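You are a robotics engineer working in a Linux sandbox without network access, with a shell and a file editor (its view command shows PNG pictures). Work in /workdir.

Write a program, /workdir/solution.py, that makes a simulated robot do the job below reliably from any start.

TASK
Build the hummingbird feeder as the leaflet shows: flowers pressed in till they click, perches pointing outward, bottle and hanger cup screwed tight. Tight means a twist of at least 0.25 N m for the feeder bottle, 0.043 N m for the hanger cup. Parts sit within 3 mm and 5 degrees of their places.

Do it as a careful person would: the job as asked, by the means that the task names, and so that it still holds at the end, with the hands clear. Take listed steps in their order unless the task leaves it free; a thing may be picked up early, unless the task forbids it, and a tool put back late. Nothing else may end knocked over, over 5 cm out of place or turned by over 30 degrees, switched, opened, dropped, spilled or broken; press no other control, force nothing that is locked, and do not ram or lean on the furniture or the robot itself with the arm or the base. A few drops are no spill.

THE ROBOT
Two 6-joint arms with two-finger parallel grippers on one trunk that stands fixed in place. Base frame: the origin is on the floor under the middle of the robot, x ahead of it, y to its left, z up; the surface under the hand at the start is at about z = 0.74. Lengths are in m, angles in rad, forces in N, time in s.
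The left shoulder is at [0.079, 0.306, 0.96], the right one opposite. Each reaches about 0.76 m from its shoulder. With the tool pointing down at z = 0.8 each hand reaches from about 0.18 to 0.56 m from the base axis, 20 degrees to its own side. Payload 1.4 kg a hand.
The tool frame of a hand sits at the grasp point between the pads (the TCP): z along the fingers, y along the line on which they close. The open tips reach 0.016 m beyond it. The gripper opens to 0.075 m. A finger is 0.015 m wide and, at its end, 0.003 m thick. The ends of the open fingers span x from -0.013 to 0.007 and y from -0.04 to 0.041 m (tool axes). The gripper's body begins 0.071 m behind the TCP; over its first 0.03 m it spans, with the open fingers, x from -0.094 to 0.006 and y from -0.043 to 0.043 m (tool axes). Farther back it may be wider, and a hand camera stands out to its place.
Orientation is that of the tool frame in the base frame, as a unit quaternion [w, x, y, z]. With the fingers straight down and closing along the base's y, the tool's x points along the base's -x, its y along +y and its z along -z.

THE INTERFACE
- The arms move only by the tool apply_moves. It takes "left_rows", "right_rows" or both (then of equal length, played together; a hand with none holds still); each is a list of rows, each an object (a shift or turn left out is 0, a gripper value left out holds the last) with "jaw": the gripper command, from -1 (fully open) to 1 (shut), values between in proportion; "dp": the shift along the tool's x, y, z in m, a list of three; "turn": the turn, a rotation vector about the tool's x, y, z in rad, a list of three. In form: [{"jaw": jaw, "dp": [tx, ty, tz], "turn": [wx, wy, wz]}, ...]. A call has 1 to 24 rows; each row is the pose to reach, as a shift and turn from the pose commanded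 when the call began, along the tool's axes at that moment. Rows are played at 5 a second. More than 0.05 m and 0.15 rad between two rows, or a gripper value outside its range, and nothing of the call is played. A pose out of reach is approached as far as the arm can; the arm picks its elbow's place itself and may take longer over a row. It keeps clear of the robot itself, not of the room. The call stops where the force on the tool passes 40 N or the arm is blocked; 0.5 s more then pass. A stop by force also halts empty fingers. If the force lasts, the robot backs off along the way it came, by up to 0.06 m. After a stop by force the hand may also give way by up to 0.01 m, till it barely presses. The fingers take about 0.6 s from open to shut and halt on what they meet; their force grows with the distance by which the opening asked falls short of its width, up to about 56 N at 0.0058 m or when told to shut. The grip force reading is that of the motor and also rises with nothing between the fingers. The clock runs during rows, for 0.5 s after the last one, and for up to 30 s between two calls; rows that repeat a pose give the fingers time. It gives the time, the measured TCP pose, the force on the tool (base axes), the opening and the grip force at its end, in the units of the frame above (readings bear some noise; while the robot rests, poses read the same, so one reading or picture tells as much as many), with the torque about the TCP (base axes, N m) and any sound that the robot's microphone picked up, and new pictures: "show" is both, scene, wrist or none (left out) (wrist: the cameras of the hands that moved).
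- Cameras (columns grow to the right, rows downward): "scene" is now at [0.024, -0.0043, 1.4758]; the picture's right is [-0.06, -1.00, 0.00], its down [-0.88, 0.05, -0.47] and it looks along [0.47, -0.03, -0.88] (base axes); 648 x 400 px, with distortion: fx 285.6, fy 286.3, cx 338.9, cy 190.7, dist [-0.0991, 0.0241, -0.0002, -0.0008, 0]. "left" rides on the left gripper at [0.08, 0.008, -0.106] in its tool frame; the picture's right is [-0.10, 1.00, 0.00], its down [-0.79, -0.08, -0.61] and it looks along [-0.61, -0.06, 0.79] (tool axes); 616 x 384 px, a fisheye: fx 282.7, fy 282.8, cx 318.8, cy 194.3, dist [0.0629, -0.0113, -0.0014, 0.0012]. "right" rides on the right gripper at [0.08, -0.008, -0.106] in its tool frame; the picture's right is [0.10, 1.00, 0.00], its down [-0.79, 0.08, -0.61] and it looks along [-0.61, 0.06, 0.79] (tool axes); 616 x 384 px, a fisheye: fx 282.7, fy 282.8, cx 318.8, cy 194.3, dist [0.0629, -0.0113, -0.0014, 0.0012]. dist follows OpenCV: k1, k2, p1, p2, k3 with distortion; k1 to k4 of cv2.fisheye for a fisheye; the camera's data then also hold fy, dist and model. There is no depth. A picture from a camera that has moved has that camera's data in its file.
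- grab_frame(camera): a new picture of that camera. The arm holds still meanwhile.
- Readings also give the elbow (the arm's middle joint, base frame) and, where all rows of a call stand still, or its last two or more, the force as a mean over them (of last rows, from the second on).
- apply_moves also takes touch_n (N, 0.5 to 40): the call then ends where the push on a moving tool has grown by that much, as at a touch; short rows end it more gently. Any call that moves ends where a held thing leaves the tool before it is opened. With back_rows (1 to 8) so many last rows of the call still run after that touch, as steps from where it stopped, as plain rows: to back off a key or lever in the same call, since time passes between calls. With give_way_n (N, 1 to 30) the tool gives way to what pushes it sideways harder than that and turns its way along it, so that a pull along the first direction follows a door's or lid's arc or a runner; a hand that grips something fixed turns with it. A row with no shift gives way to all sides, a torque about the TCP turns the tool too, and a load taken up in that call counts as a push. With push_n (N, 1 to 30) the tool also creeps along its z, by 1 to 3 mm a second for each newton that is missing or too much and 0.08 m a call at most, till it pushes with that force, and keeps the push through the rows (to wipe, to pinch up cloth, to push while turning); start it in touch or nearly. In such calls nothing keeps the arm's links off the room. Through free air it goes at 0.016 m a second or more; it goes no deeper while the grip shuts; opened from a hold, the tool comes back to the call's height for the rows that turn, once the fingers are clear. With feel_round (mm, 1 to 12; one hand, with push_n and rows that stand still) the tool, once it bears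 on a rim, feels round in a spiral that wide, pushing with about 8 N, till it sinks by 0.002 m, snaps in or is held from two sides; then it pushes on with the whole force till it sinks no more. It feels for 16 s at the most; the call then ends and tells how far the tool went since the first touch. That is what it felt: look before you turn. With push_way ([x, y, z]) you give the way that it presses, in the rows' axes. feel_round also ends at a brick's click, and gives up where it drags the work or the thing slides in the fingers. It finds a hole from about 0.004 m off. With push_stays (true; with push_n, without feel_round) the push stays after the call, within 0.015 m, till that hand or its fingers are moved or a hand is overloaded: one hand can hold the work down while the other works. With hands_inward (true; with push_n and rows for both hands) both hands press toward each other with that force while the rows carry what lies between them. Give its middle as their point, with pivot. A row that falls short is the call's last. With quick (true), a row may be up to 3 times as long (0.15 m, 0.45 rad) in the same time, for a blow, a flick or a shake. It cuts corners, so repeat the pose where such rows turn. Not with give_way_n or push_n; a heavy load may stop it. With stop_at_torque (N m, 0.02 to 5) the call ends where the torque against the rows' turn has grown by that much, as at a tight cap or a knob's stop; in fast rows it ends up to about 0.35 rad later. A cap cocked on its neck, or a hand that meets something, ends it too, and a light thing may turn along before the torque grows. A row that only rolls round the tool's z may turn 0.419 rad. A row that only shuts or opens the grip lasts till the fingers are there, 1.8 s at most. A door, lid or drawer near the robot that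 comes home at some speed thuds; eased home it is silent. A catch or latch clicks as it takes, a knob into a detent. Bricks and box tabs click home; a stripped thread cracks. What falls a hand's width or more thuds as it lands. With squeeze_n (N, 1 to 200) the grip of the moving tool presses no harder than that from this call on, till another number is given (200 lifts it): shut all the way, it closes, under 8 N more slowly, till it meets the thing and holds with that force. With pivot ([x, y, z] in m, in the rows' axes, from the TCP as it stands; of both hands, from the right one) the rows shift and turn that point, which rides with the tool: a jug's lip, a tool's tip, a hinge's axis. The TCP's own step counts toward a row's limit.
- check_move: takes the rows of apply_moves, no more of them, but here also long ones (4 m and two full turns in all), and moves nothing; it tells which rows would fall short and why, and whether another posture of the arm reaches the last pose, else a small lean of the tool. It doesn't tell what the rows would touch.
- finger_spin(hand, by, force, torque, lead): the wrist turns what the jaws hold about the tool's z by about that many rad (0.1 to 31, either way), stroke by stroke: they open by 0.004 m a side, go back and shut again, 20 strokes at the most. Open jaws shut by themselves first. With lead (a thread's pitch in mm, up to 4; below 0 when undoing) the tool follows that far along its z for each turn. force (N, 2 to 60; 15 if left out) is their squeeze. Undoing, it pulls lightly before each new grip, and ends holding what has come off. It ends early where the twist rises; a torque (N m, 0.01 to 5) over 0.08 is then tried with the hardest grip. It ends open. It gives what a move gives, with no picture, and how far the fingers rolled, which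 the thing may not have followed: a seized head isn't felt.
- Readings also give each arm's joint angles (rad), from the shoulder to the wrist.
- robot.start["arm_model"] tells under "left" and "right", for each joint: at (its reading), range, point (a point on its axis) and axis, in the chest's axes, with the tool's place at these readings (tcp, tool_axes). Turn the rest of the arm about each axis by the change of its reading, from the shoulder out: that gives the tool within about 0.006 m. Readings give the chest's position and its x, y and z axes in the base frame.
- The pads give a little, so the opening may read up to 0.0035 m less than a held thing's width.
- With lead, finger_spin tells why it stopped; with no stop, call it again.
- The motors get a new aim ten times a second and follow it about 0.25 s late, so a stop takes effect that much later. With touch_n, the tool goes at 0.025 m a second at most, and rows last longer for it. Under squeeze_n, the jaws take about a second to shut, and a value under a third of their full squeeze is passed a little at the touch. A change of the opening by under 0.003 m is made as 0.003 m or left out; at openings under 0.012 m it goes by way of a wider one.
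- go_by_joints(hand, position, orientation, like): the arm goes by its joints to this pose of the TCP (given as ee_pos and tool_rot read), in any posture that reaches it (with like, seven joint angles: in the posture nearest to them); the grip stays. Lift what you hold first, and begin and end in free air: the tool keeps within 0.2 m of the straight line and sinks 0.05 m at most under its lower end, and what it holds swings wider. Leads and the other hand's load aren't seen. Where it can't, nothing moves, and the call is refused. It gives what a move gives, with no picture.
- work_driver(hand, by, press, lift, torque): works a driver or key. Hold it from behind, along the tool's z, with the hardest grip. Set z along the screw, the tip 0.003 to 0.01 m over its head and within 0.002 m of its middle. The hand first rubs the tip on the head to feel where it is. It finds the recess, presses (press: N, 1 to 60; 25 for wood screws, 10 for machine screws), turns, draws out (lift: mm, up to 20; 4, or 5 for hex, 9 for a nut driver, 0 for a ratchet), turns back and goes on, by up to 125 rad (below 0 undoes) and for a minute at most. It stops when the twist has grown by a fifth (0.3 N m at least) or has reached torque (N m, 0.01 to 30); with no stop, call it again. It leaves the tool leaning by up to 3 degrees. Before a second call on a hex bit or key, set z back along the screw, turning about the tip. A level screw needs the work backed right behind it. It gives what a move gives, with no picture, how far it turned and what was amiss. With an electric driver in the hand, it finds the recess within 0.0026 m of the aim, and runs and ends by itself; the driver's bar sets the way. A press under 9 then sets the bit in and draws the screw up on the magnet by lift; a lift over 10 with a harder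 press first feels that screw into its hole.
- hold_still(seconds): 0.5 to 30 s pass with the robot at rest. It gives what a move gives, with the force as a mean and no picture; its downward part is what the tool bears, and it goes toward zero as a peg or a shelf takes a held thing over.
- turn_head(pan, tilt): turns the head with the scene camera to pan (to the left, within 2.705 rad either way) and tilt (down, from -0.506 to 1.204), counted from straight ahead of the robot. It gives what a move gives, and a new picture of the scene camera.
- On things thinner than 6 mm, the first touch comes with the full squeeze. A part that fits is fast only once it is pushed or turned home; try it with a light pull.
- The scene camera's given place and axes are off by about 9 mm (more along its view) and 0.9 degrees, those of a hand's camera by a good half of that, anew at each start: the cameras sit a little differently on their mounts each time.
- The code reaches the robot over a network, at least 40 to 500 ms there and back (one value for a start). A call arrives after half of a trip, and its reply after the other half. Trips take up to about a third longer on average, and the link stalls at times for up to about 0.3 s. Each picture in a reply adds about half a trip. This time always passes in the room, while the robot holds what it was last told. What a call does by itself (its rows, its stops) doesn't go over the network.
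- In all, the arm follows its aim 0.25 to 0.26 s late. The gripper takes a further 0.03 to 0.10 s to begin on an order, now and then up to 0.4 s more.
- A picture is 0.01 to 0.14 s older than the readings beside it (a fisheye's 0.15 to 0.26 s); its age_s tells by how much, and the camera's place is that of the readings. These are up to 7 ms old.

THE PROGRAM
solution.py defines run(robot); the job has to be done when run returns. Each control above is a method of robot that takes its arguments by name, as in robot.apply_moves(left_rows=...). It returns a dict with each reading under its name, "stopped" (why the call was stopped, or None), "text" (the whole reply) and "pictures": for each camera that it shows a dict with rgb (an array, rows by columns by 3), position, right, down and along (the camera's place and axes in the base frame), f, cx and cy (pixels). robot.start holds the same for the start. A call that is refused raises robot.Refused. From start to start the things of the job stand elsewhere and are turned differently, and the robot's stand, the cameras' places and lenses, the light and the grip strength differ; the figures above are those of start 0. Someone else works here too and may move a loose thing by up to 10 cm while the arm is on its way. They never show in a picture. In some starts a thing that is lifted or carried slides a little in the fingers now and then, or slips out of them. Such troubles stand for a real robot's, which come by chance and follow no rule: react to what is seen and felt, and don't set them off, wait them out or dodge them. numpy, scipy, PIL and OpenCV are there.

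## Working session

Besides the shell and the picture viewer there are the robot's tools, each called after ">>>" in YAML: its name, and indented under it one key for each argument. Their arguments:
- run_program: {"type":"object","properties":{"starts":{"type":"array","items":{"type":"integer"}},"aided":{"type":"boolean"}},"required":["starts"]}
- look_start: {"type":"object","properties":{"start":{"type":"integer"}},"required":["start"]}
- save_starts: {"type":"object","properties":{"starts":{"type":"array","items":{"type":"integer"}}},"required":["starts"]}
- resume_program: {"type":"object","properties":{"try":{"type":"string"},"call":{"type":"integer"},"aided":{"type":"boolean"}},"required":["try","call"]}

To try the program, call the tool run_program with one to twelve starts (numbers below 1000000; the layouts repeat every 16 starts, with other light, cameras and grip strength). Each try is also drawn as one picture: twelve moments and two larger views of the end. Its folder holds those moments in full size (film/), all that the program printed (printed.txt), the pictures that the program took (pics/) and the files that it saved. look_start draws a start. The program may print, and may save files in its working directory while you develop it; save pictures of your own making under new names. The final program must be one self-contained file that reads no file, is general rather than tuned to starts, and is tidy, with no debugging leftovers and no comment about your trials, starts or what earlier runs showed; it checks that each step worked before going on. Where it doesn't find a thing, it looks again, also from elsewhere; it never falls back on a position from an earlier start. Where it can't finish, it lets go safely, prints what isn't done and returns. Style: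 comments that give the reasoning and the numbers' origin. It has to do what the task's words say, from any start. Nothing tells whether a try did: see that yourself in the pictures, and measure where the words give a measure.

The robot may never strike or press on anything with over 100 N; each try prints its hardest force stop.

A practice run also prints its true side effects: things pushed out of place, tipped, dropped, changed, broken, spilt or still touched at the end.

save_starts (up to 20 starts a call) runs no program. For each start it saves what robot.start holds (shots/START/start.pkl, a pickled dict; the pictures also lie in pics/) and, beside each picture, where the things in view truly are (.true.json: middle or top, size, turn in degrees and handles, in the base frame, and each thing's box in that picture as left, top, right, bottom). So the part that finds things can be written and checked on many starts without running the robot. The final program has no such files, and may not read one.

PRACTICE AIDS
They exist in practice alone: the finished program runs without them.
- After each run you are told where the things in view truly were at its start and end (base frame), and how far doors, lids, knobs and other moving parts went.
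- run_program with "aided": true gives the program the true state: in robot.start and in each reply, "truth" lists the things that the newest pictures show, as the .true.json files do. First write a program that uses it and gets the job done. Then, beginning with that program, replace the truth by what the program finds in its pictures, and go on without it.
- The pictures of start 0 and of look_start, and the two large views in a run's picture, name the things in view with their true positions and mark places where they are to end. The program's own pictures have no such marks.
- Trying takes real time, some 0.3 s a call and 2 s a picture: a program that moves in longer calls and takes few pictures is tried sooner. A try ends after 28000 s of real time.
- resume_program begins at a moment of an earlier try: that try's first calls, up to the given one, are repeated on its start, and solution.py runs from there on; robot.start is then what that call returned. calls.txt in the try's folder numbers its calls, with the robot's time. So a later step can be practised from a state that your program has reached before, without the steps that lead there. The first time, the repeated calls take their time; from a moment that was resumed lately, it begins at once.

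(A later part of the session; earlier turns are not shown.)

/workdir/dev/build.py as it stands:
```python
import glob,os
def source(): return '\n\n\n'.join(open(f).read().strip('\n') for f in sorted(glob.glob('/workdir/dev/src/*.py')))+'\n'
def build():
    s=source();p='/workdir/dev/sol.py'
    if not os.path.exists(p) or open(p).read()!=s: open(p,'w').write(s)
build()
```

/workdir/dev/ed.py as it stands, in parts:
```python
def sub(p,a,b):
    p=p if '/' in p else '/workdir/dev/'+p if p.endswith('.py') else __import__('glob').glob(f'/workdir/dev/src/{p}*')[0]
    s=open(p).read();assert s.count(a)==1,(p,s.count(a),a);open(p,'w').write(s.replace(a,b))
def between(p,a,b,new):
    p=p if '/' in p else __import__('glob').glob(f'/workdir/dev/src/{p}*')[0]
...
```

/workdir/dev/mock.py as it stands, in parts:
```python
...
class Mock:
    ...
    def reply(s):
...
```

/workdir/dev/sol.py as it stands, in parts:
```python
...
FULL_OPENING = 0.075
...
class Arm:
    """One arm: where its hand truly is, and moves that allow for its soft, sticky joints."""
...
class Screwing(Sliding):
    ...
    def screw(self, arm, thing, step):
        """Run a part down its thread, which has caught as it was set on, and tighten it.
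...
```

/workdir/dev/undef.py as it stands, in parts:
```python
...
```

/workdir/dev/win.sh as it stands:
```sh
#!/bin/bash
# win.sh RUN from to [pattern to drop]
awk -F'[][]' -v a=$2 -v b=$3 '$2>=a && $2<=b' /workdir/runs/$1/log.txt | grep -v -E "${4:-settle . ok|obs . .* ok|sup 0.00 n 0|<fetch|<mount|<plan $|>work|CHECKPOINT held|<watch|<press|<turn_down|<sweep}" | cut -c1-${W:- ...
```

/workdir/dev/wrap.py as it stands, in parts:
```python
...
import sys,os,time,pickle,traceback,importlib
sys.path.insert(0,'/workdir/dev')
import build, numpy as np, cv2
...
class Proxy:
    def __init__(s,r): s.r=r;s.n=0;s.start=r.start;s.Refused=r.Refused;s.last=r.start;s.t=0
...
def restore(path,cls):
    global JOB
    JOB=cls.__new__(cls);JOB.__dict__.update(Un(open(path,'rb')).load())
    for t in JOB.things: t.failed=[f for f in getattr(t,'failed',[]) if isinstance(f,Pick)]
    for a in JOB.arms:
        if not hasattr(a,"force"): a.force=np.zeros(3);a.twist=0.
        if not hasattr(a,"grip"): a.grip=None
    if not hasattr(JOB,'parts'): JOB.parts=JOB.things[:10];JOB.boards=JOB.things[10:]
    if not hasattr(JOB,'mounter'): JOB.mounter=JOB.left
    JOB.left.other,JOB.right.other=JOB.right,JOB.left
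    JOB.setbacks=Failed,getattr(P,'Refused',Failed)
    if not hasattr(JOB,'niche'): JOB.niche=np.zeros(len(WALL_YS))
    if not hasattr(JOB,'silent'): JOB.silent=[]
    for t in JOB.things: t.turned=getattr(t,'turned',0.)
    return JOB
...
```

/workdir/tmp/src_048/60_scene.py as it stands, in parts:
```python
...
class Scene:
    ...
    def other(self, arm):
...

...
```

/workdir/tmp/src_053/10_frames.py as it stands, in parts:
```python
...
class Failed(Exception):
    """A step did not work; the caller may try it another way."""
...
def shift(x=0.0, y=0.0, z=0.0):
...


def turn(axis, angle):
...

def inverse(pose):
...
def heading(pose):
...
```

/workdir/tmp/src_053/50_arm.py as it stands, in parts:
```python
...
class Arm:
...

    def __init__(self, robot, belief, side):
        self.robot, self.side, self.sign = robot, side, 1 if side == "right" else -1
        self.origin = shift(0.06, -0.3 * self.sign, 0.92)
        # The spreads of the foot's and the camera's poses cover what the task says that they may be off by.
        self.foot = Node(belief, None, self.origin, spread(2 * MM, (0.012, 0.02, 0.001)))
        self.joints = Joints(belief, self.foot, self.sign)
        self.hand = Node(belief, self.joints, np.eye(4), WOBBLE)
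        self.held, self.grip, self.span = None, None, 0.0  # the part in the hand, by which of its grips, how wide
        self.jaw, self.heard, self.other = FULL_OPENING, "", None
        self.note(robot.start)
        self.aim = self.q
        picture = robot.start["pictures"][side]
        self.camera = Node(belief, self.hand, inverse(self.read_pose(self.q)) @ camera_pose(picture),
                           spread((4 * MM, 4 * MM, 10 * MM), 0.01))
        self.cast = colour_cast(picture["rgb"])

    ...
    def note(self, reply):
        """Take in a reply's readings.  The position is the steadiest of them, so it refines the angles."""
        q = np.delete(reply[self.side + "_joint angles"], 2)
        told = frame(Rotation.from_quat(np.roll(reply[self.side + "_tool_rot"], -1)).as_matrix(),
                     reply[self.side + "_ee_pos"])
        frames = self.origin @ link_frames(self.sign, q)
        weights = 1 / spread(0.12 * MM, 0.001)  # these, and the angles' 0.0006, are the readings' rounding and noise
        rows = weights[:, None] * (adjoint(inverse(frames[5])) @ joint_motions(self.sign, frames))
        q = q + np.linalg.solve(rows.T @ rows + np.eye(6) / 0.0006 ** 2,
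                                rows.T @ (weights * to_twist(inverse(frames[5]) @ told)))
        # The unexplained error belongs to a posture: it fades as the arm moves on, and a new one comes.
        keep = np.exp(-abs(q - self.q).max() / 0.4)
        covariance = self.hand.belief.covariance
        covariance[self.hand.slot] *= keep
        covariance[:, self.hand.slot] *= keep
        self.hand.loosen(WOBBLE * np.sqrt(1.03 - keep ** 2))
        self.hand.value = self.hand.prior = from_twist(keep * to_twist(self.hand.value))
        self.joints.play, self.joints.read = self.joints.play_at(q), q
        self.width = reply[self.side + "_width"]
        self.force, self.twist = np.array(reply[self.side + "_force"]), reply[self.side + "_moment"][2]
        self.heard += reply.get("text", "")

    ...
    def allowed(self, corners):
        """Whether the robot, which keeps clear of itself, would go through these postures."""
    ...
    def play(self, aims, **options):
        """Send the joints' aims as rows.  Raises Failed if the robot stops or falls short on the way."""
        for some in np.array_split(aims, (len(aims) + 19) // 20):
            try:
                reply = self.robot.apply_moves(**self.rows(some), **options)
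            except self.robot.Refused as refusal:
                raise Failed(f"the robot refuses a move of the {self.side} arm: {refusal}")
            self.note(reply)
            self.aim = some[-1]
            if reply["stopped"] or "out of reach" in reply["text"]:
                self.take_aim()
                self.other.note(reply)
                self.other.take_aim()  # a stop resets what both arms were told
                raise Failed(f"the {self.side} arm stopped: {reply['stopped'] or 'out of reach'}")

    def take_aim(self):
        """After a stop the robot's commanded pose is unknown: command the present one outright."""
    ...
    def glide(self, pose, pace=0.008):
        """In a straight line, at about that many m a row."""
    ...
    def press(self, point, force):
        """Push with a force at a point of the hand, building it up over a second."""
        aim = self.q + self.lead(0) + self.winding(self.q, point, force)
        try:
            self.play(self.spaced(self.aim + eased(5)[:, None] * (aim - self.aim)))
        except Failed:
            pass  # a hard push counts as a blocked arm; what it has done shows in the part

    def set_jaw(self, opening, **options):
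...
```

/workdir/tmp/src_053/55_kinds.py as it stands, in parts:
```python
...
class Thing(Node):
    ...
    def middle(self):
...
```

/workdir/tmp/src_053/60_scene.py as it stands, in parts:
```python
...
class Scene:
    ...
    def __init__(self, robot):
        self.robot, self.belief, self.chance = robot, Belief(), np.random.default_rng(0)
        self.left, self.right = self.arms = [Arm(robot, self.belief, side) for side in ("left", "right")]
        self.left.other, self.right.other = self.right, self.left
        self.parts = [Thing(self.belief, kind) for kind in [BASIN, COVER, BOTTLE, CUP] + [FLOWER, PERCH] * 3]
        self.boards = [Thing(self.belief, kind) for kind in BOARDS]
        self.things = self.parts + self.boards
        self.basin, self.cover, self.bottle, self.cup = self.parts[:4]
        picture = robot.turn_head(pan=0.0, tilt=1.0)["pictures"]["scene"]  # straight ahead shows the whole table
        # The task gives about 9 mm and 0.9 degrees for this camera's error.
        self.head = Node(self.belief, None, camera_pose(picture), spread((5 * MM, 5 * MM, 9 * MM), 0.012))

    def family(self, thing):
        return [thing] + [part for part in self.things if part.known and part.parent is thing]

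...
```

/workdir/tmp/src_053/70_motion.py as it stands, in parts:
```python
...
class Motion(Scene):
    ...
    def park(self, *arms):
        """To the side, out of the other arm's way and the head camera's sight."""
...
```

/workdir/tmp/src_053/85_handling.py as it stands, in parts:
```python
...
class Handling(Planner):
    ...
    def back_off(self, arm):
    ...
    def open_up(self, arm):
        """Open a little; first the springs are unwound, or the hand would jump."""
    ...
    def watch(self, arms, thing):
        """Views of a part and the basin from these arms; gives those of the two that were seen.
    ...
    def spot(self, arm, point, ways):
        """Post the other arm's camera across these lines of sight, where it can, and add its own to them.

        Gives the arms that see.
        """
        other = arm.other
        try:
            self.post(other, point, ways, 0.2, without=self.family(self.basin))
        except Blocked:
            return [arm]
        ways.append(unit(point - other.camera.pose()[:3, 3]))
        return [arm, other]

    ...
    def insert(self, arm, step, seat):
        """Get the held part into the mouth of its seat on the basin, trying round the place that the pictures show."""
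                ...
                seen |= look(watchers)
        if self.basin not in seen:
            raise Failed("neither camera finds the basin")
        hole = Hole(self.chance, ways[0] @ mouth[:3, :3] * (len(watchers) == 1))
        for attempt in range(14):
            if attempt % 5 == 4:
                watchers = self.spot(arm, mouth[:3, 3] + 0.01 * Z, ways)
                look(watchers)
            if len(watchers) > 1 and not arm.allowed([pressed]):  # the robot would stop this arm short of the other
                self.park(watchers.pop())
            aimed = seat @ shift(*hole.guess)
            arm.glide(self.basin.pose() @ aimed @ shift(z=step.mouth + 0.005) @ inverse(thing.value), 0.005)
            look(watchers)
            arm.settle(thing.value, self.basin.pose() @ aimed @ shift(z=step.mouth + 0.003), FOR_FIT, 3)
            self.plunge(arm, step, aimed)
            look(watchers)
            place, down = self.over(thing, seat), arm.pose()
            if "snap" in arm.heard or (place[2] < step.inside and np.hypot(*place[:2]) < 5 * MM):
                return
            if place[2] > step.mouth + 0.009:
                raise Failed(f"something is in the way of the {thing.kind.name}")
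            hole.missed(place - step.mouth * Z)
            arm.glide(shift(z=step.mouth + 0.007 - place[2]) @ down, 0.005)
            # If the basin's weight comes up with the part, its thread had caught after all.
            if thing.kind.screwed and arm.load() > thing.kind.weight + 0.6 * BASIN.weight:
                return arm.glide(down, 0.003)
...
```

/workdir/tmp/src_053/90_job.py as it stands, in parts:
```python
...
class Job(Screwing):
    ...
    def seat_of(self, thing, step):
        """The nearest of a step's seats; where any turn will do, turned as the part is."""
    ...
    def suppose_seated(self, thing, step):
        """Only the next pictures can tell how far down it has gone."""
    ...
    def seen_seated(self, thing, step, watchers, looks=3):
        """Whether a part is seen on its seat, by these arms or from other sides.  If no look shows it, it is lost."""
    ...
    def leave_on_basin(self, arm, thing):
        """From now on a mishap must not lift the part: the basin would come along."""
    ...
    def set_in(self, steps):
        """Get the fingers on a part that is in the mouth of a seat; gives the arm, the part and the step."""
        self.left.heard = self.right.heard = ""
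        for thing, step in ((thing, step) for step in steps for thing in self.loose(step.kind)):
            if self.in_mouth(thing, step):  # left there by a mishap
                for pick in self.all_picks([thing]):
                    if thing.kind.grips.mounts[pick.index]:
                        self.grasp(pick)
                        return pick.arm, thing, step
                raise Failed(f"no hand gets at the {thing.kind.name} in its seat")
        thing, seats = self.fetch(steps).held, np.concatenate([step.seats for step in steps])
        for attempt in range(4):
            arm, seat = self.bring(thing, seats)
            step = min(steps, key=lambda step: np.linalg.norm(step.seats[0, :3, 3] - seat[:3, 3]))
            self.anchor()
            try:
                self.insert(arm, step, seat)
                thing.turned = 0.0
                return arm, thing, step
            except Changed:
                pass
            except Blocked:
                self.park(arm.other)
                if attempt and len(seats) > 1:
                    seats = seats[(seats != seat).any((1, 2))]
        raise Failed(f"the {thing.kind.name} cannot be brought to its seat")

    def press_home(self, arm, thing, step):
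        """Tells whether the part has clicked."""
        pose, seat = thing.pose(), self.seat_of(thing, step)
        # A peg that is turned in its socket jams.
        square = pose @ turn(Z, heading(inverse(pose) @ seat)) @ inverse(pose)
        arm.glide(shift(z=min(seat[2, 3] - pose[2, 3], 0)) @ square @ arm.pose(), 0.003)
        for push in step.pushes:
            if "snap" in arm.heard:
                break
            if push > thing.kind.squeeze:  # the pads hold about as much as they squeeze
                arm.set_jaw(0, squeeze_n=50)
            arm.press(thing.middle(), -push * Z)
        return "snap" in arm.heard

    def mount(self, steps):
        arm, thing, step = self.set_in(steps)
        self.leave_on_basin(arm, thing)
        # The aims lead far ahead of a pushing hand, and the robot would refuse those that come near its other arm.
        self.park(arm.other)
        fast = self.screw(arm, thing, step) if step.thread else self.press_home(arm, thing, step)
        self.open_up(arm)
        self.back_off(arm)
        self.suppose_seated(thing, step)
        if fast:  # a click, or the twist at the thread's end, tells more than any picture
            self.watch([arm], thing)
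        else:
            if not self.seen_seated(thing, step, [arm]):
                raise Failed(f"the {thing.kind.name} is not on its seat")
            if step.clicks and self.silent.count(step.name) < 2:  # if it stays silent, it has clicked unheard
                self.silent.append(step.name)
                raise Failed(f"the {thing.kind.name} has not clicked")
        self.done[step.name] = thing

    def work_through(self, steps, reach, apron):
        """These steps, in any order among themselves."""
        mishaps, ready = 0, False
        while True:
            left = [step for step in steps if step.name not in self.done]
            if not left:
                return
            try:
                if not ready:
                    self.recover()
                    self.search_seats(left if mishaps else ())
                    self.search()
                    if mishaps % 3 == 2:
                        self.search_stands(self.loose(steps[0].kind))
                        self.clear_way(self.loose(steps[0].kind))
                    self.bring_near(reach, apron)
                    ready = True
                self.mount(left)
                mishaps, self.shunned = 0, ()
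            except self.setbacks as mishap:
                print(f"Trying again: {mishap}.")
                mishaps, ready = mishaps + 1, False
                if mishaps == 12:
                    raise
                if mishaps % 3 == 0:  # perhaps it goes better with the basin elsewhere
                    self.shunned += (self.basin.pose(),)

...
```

```bash
cd /workdir/dev; cat ../runs/0[3-5]*/log.txt | grep -o -E "heard: [a-z, ]+" | sed 's/ *$//' | sort | uniq -c; cat > ../tmp/e3.py <<'E'
import sys; sys.path.insert(0,'/workdir/dev')
from ed import *
sub('50','def __init__(self, robot, belief, side):','def __init__(self, robot, belief, side, sounds):')
sub('50','''        self.jaw, self.heard, self.other = FULL_OPENING, "", None''','''        self.jaw, self.sounds, self.other = FULL_OPENING, sounds, None''')
sub('50','''        self.heard += reply.get("text", "")''','''        self.sounds.extend(word for word in ("snap", "pop") if word in reply.get("text", ""))''')
sub('50','''                self.take_aim()
                self.other.note(reply)
                self.other.take_aim()  # a stop''','''                self.other.note(reply)
                self.take_aim()
                self.other.take_aim()  # a stop''')
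sub('60','''        self.left, self.right = self.arms = [Arm(robot, self.belief, side) for side in ("left", "right")]
''','''        self.sounds = []  # what either arm's calls have heard of the part in work
        self.left, self.right = self.arms = [Arm(robot, self.belief, side, self.sounds) for side in ("left", "right")]
''')
sub('60','''    def family(self, thing):''','''    def clicked(self):
        """A flower snaps as it goes home, and pops if it is pulled out again."""
        return self.sounds[-1:] == ["snap"]

    def family(self, thing):''')
sub('85','if "snap" in arm.heard or (place','if self.clicked() or (place')
sub('85','''        except Blocked:
            return [arm]''','''        except Failed:
            return [arm]''')
sub('85','''            if len(watchers) > 1 and not arm.allowed([pressed]):  # the robot would stop this arm short of the other
                self.park(watchers.pop())
''','''            if not arm.allowed([pressed]):  # the robot would stop this arm short of the other
                self.park(arm.other)
                watchers = [arm]
''')
sub('90','''        self.left.heard = self.right.heard = ""''','''        self.sounds.clear()''')
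between('90','    def press_home(','    def work_through(','''    def press_home(self, arm, thing, step):
        pose, seat = thing.pose(), self.seat_of(thing, step)
        # A peg that is turned in its socket jams.
        square = pose @ turn(Z, heading(inverse(pose) @ seat)) @ inverse(pose)
        arm.glide(shift(z=min(seat[2, 3] - pose[2, 3], 0)) @ square @ arm.pose(), 0.003)
        # With the part askew in the fingers, a new grip helps more than force; so the hard pushes come later.
        for push in step.pushes[:3 + 2 * self.silent.count(step.name)]:
            if self.clicked():
                break
            if push > thing.kind.squeeze:  # the pads hold about as much as they squeeze
                arm.set_jaw(0, squeeze_n=50)
            arm.press(thing.middle(), -push * Z)

    def mount(self, steps):
        arm, thing, step = self.set_in(steps)
        self.leave_on_basin(arm, thing)
        # The aims lead far ahead of a pushing hand, and the robot would refuse those that come near its other arm.
        self.park(arm.other)
        (self.screw if step.thread else self.press_home)(arm, thing, step)
        self.open_up(arm)
        self.back_off(arm)
        self.suppose_seated(thing, step)
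        if self.clicked() or step.thread:  # a click, or the twist at the thread's end, tells more than any picture
            self.watch([arm], thing)
        else:
            if not self.seen_seated(thing, step, [arm]):
                raise Failed(f"the {thing.kind.name} is not on its seat")
            # If it stays silent under the hardest push too, it has clicked unheard.
            if step.clicks and (self.silent.count(step.name) < 2 or self.sounds):
                self.silent.append(step.name)
                raise Failed(f"the {thing.kind.name} has not clicked")
        self.done[step.name] = thing

''')
sub('wrap.py',"    if not hasattr(JOB,'silent')","    if not hasattr(JOB,'sounds'): JOB.sounds=JOB.left.sounds=JOB.right.sounds=[]\n    if not hasattr(JOB,'silent')")
E
cat src/88_screwing.py
```

```text
      1 heard: pop
    193 heard: snap
      8 heard: thud
      3 heard: thud, thud
      1 heard: thud, thud, thud
# ---------------------------------------------------------------- screwing

# Nothing but the table's friction holds the basin: it turns along at about 0.025 N m for each N that the hand
# pushes down.  So the push sets the twist, and no thread can be overdone.
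RUNNING_PUSH = 7
SEATED = 0.1  # N m over the free-running twist: half of what that push allows, and four times the reading's noise
CHUNK, NUDGE = 22.5 * DEG, 9 * DEG  # the turns between two readings while the part runs down, and once it is seated


class Screwing(Sliding):
    """The hand turns about the thread's true axis, which the robot's own spin would miss by some degrees."""

    def on_axis(self, headings, height):
        """Hand poses straight over the basin's middle, at a height over its foot."""
        basin = self.basin.pose()
        return basin @ shift(z=height) @ turn(Z, headings - heading(basin)) @ DOWN

    def height_of(self, arm):
        return (inverse(self.basin.pose()) @ arm.pose())[2, 3]

    def sweep(self, arm, height):
        """How far the hand can turn from where it is: clockwise, and back."""
        angles = np.arange(-48, 49) * 5 * DEG  # the wrist's whole range of 236 degrees, either way
        postures = arm.solve(self.on_axis(heading(arm.pose() @ DOWN) + angles, height))
        openings = np.full(len(angles), FULL_OPENING)
        good = self.hand_clearance(arm, postures[:, None], openings, self.family(self.basin)) > 5 * MM
        good[48] = True
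        breaks = np.cumsum(~good)
        run = angles[good & (breaks == breaks[48])]
        return -run[0], run[-1]

    def swing(self, arm, angle, height):
        """The postures for a turn on the axis, clockwise, at up to 0.13 rad a row."""
        headings = heading(arm.pose() @ DOWN) - angle * eased(int(abs(angle) / 0.09) + 2)
        return arm.solve_near(self.on_axis(headings, height))

    def turn_down(self, arm, angle, push):
        """Turn the gripped part while pushing it down; gives how far the hand has turned."""
        before, postures = arm.pose(), self.swing(arm, angle, self.height_of(arm))
        aims = arm.leading(postures) + arm.winding(np.vstack([postures, postures[-1:]]), before[:3, 3], -push * Z)
        arm.play(arm.spaced(aims))
        return to_twist(inverse(before) @ arm.pose())[5]

    def regrip(self, arm, thing, step):
        """Open, turn back as far as the arm can, and shut again."""
        thread, width = step.thread, arm.span
        arm.relax()
        arm.set_jaw(width + 20 * MM)
        back = (self.sweep(arm, thread.grip)[1] + 1e-6) // thread.facet * thread.facet
        if back == 0:
            raise Failed(f"the {arm.side} arm has no room to turn the {thing.kind.name}")
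        goal = heading(arm.pose() @ DOWN) + back
        arm.follow(self.swing(arm, -back, thread.grip))
        self.observe(arm.view(), self.basin)
        arm.settle(np.eye(4), self.on_axis(goal, thread.grip), FOR_GRIP)
        self.close_on(arm, thing, width)

    def screw(self, arm, thing, step):
        """Run a part down its thread, which has caught as it was set on, and tighten it.

        Tells whether that took about as many turns as the thread has.
        """
        # twists: the free-running readings, which begin at the wrist's friction.  firm: tightening strokes in a row.
        thread, twists, firm, room = step.thread, [0.03] * 5, 0, None
        while thing.turned < (thread.turns + 1.5) * 2 * np.pi:
            # Past the thread's length the basin must be turning along unfelt, on a slick spot.
            overrun = ramp(thing.turned / (2 * np.pi) - thread.turns, 0.1, 0.4)
            push = thread.pushes[firm - 1] if firm else RUNNING_PUSH * (1 + overrun)
            if room is None:
                room = self.sweep(arm, self.height_of(arm))[0]
                arm.press(arm.pose()[:3, 3], -push * Z)
            if room < NUDGE:
                self.regrip(arm, thing, step)
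                room = None
                continue
            angle = min(room, NUDGE if firm else CHUNK)
            if firm:
                arm.set_jaw(0, squeeze_n=thread.squeeze)
                arm.press(arm.pose()[:3, 3], -push * Z)
            turned, room = self.turn_down(arm, angle, push), room - angle
            if not arm.gripping():
                raise Failed(f"the {thing.kind.name} has slipped out of the fingers")
            rise = arm.twist - np.median(twists)
            if firm and rise > thread.twist:
                thing.loosen(spread((0, 0, thread.pitch * thread.turns / 3), 0))
                return thing.turned > 0.75 * thread.turns * 2 * np.pi
            firm = firm + 1 if rise > SEATED else 0
            if firm > len(thread.pushes):
                break
            if not firm:
                twists.append(arm.twist)
                thing.turned += turned
                height = thread.pitch * max(thread.turns - thing.turned / (2 * np.pi), 0)
                pose = self.basin.pose() @ step.seats[0] @ shift(z=height) @ turn(Z, heading(thing.value) - turned)
                thing.put(self.basin, pose, step.play, SLACK_MOUNTED)
        raise Failed(f"the {thing.kind.name} does not get tight")
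```

```bash
cd /workdir/dev; python3 - <<'E'
s=open('/workdir/tmp/e3.py').read()
s=s.replace('''        (self.screw if step.thread else self.press_home)(arm, thing, step)
''','''        if not step.thread:
            self.press_home(arm, thing, step)
        tight = step.thread and self.screw(arm, thing, step)
''').replace("if self.clicked() or step.thread:","if tight or self.clicked():")
open('/workdir/tmp/e3.py','w').write(s)
E
python3 ../tmp/e3.py; python3 build.py; python3 undef.py sol.py; awk 'length>120' sol.py; W=170 sh win.sh 053_start114 150 200 | head -20;  W=170 sh win.sh 053_start114 480 540 | head -24; W=170 sh win.sh 053_start123 470 500 | head
```

```text
undefined {} {}
unused []
[151] settle l NO 2 [-3.2 0.7 0.8 mm -0.1 -0.5 -0.0 deg] -> [-1.5 -0.3 0.9 mm 0.2 -0.2 0.1 deg]
[161] <plan_slide (519.2 -25.5 0.2 | yaw -88.3 tilt 0.0) unease 5.8 edge 0.345 none
[161] >grasp right cover (429.4 82.0 0.1 | yaw 54.2 tilt 0.2) k61 w47 at [-2.407  0.    23.483] z [ 0.259  0.    -0.966] open 63 tilt 15 c 2.2
[176] <take width 45.1 grip off [-2.4 0.1 -1.4 mm -0.1 -0.4 -0.4 deg]
[176] >insert right seat [ 0.  0. 26.] basin (519.2 -25.5 0.2 | yaw -88.3 tilt 0.0)
[178] >take_aim right lag [ -6.  25. -30.   0.  -7.  -7.] F [-0.8 -0.9 -1.4]
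[180] FAILED the right arm cannot reach that far
[180] >lay_down right cover
[187] >take_aim left lag [ -4.  -6. -16.   9.  -7.  -5.] F [ 0.1 -0.1  0. ]
[188] >take_aim right lag [  0. -14. -19.  11.  -0.  -1.] F [-0.5  0.8 -0.8]
[193] obs R basin NO sup 0.28 0.27 0.05 0.13 0.06 n 460 rel [0.0 0.0 0.0 mm 0.0 0.0 0.0 deg] own 0.0 1.0s
[193] obs R cover NO sup 0.02 0.01 0.03 0.01 0.01 0.03 0.01 0.01 0.00 0.01 0.01 0.01 0.01 0.01 n 233 rel [0.0 0.0 0.0 mm 0.0 0.0 0.0 deg] own 0.0 1.1s
[196] obs R basin NO sup 0.23 0.23 0.09 0.09 0.08 n 547 rel [0.0 0.0 0.0 mm 0.0 0.0 0.0 deg] own 0.0 1.1s
[196] obs R cover NO sup 0.02 0.02 0.03 0.02 0.02 0.02 0.02 0.02 0.01 0.03 0.02 0.01 0.01 0.02 n 293 rel [0.0 0.0 0.0 mm 0.0 0.0 0.0 deg] own 0.0 1.6s
[485] <hand_over width 13.4 grip off [-0.7 0.4 -0.4 mm 1.1 2.0 0.2 deg]
[485] >insert right seat [65.   0.   3.4] basin (437.1 90.4 0.4 | yaw -63.6 tilt 0.2)
[497] settle r NO 3 [-1.2 0.9 -1.4 mm 0.2 0.0 0.3 deg] -> [-0.6 -1.7 -4.3 mm -0.4 0.0 0.0 deg]
[499] <plunge aim [65.   0.   3.4] at [-1.1  1.1 19.1] mouth 18.0 F [-0.7  0.2  6.6]
[506] settle r NO 3 [-0.3 1.4 -2.9 mm -0.2 -0.0 -0.2 deg] -> [0.1 -1.0 0.8 mm -0.5 -0.2 0.1 deg]
[509] <plunge aim [65.1 -0.5  3.4] at [0.  1.2 8. ] mouth 18.0 F [-1.2 -1.1  2.2]
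[517] in_place perch 1 aside 0.0 height 0.4 angle 1.0
[517] CHECKPOINT mounted perch 1 t=919 cpu=122
[517] >grasp right perch5 (623.2 -204.7 10.0 | yaw 98.2 tilt 48.2) k157 w5 at [15.6    4.677 33.1  ] z [ 0.5   -0.433 -0.75 ] open 14 tilt 29 c 4.2
[533] <take width 4.2 grip off [1.4 0.2 0.7 mm 0.1 0.1 -1.2 deg]
[533] FAILED no hand can mount the perch as it is held
[533] >lay_down right perch5
[477] <hand_over width 9.4 grip off [0.1 -0.4 0.7 mm 0.1 0.2 0.3 deg]
[477] >hand_over right k63 w13 at [ 4.666  0.    40.949] z [-0.259  0.    -0.966] at (416.7 -101.2 100.7 | yaw 147.0 tilt 118.7)
[491] settle l NO 2 [-1.5 -2.6 1.2 mm 0.5 -0.4 -0.0 deg] -> [-2.8 -3.5 0.3 mm 0.6 -0.4 -0.1 deg]
[498] settle l NO 5 [-4.7 -2.4 3.1 mm 0.3 -1.0 -0.3 deg] -> [-4.6 -2.5 2.1 mm 0.3 -1.0 -0.3 deg]
[498] FAILED the left hand does not get to the perch
[499] >lay_down right perch5
```

```bash
cd /workdir; cp -r dev/src tmp/src_054
```

```text
(no output)
```

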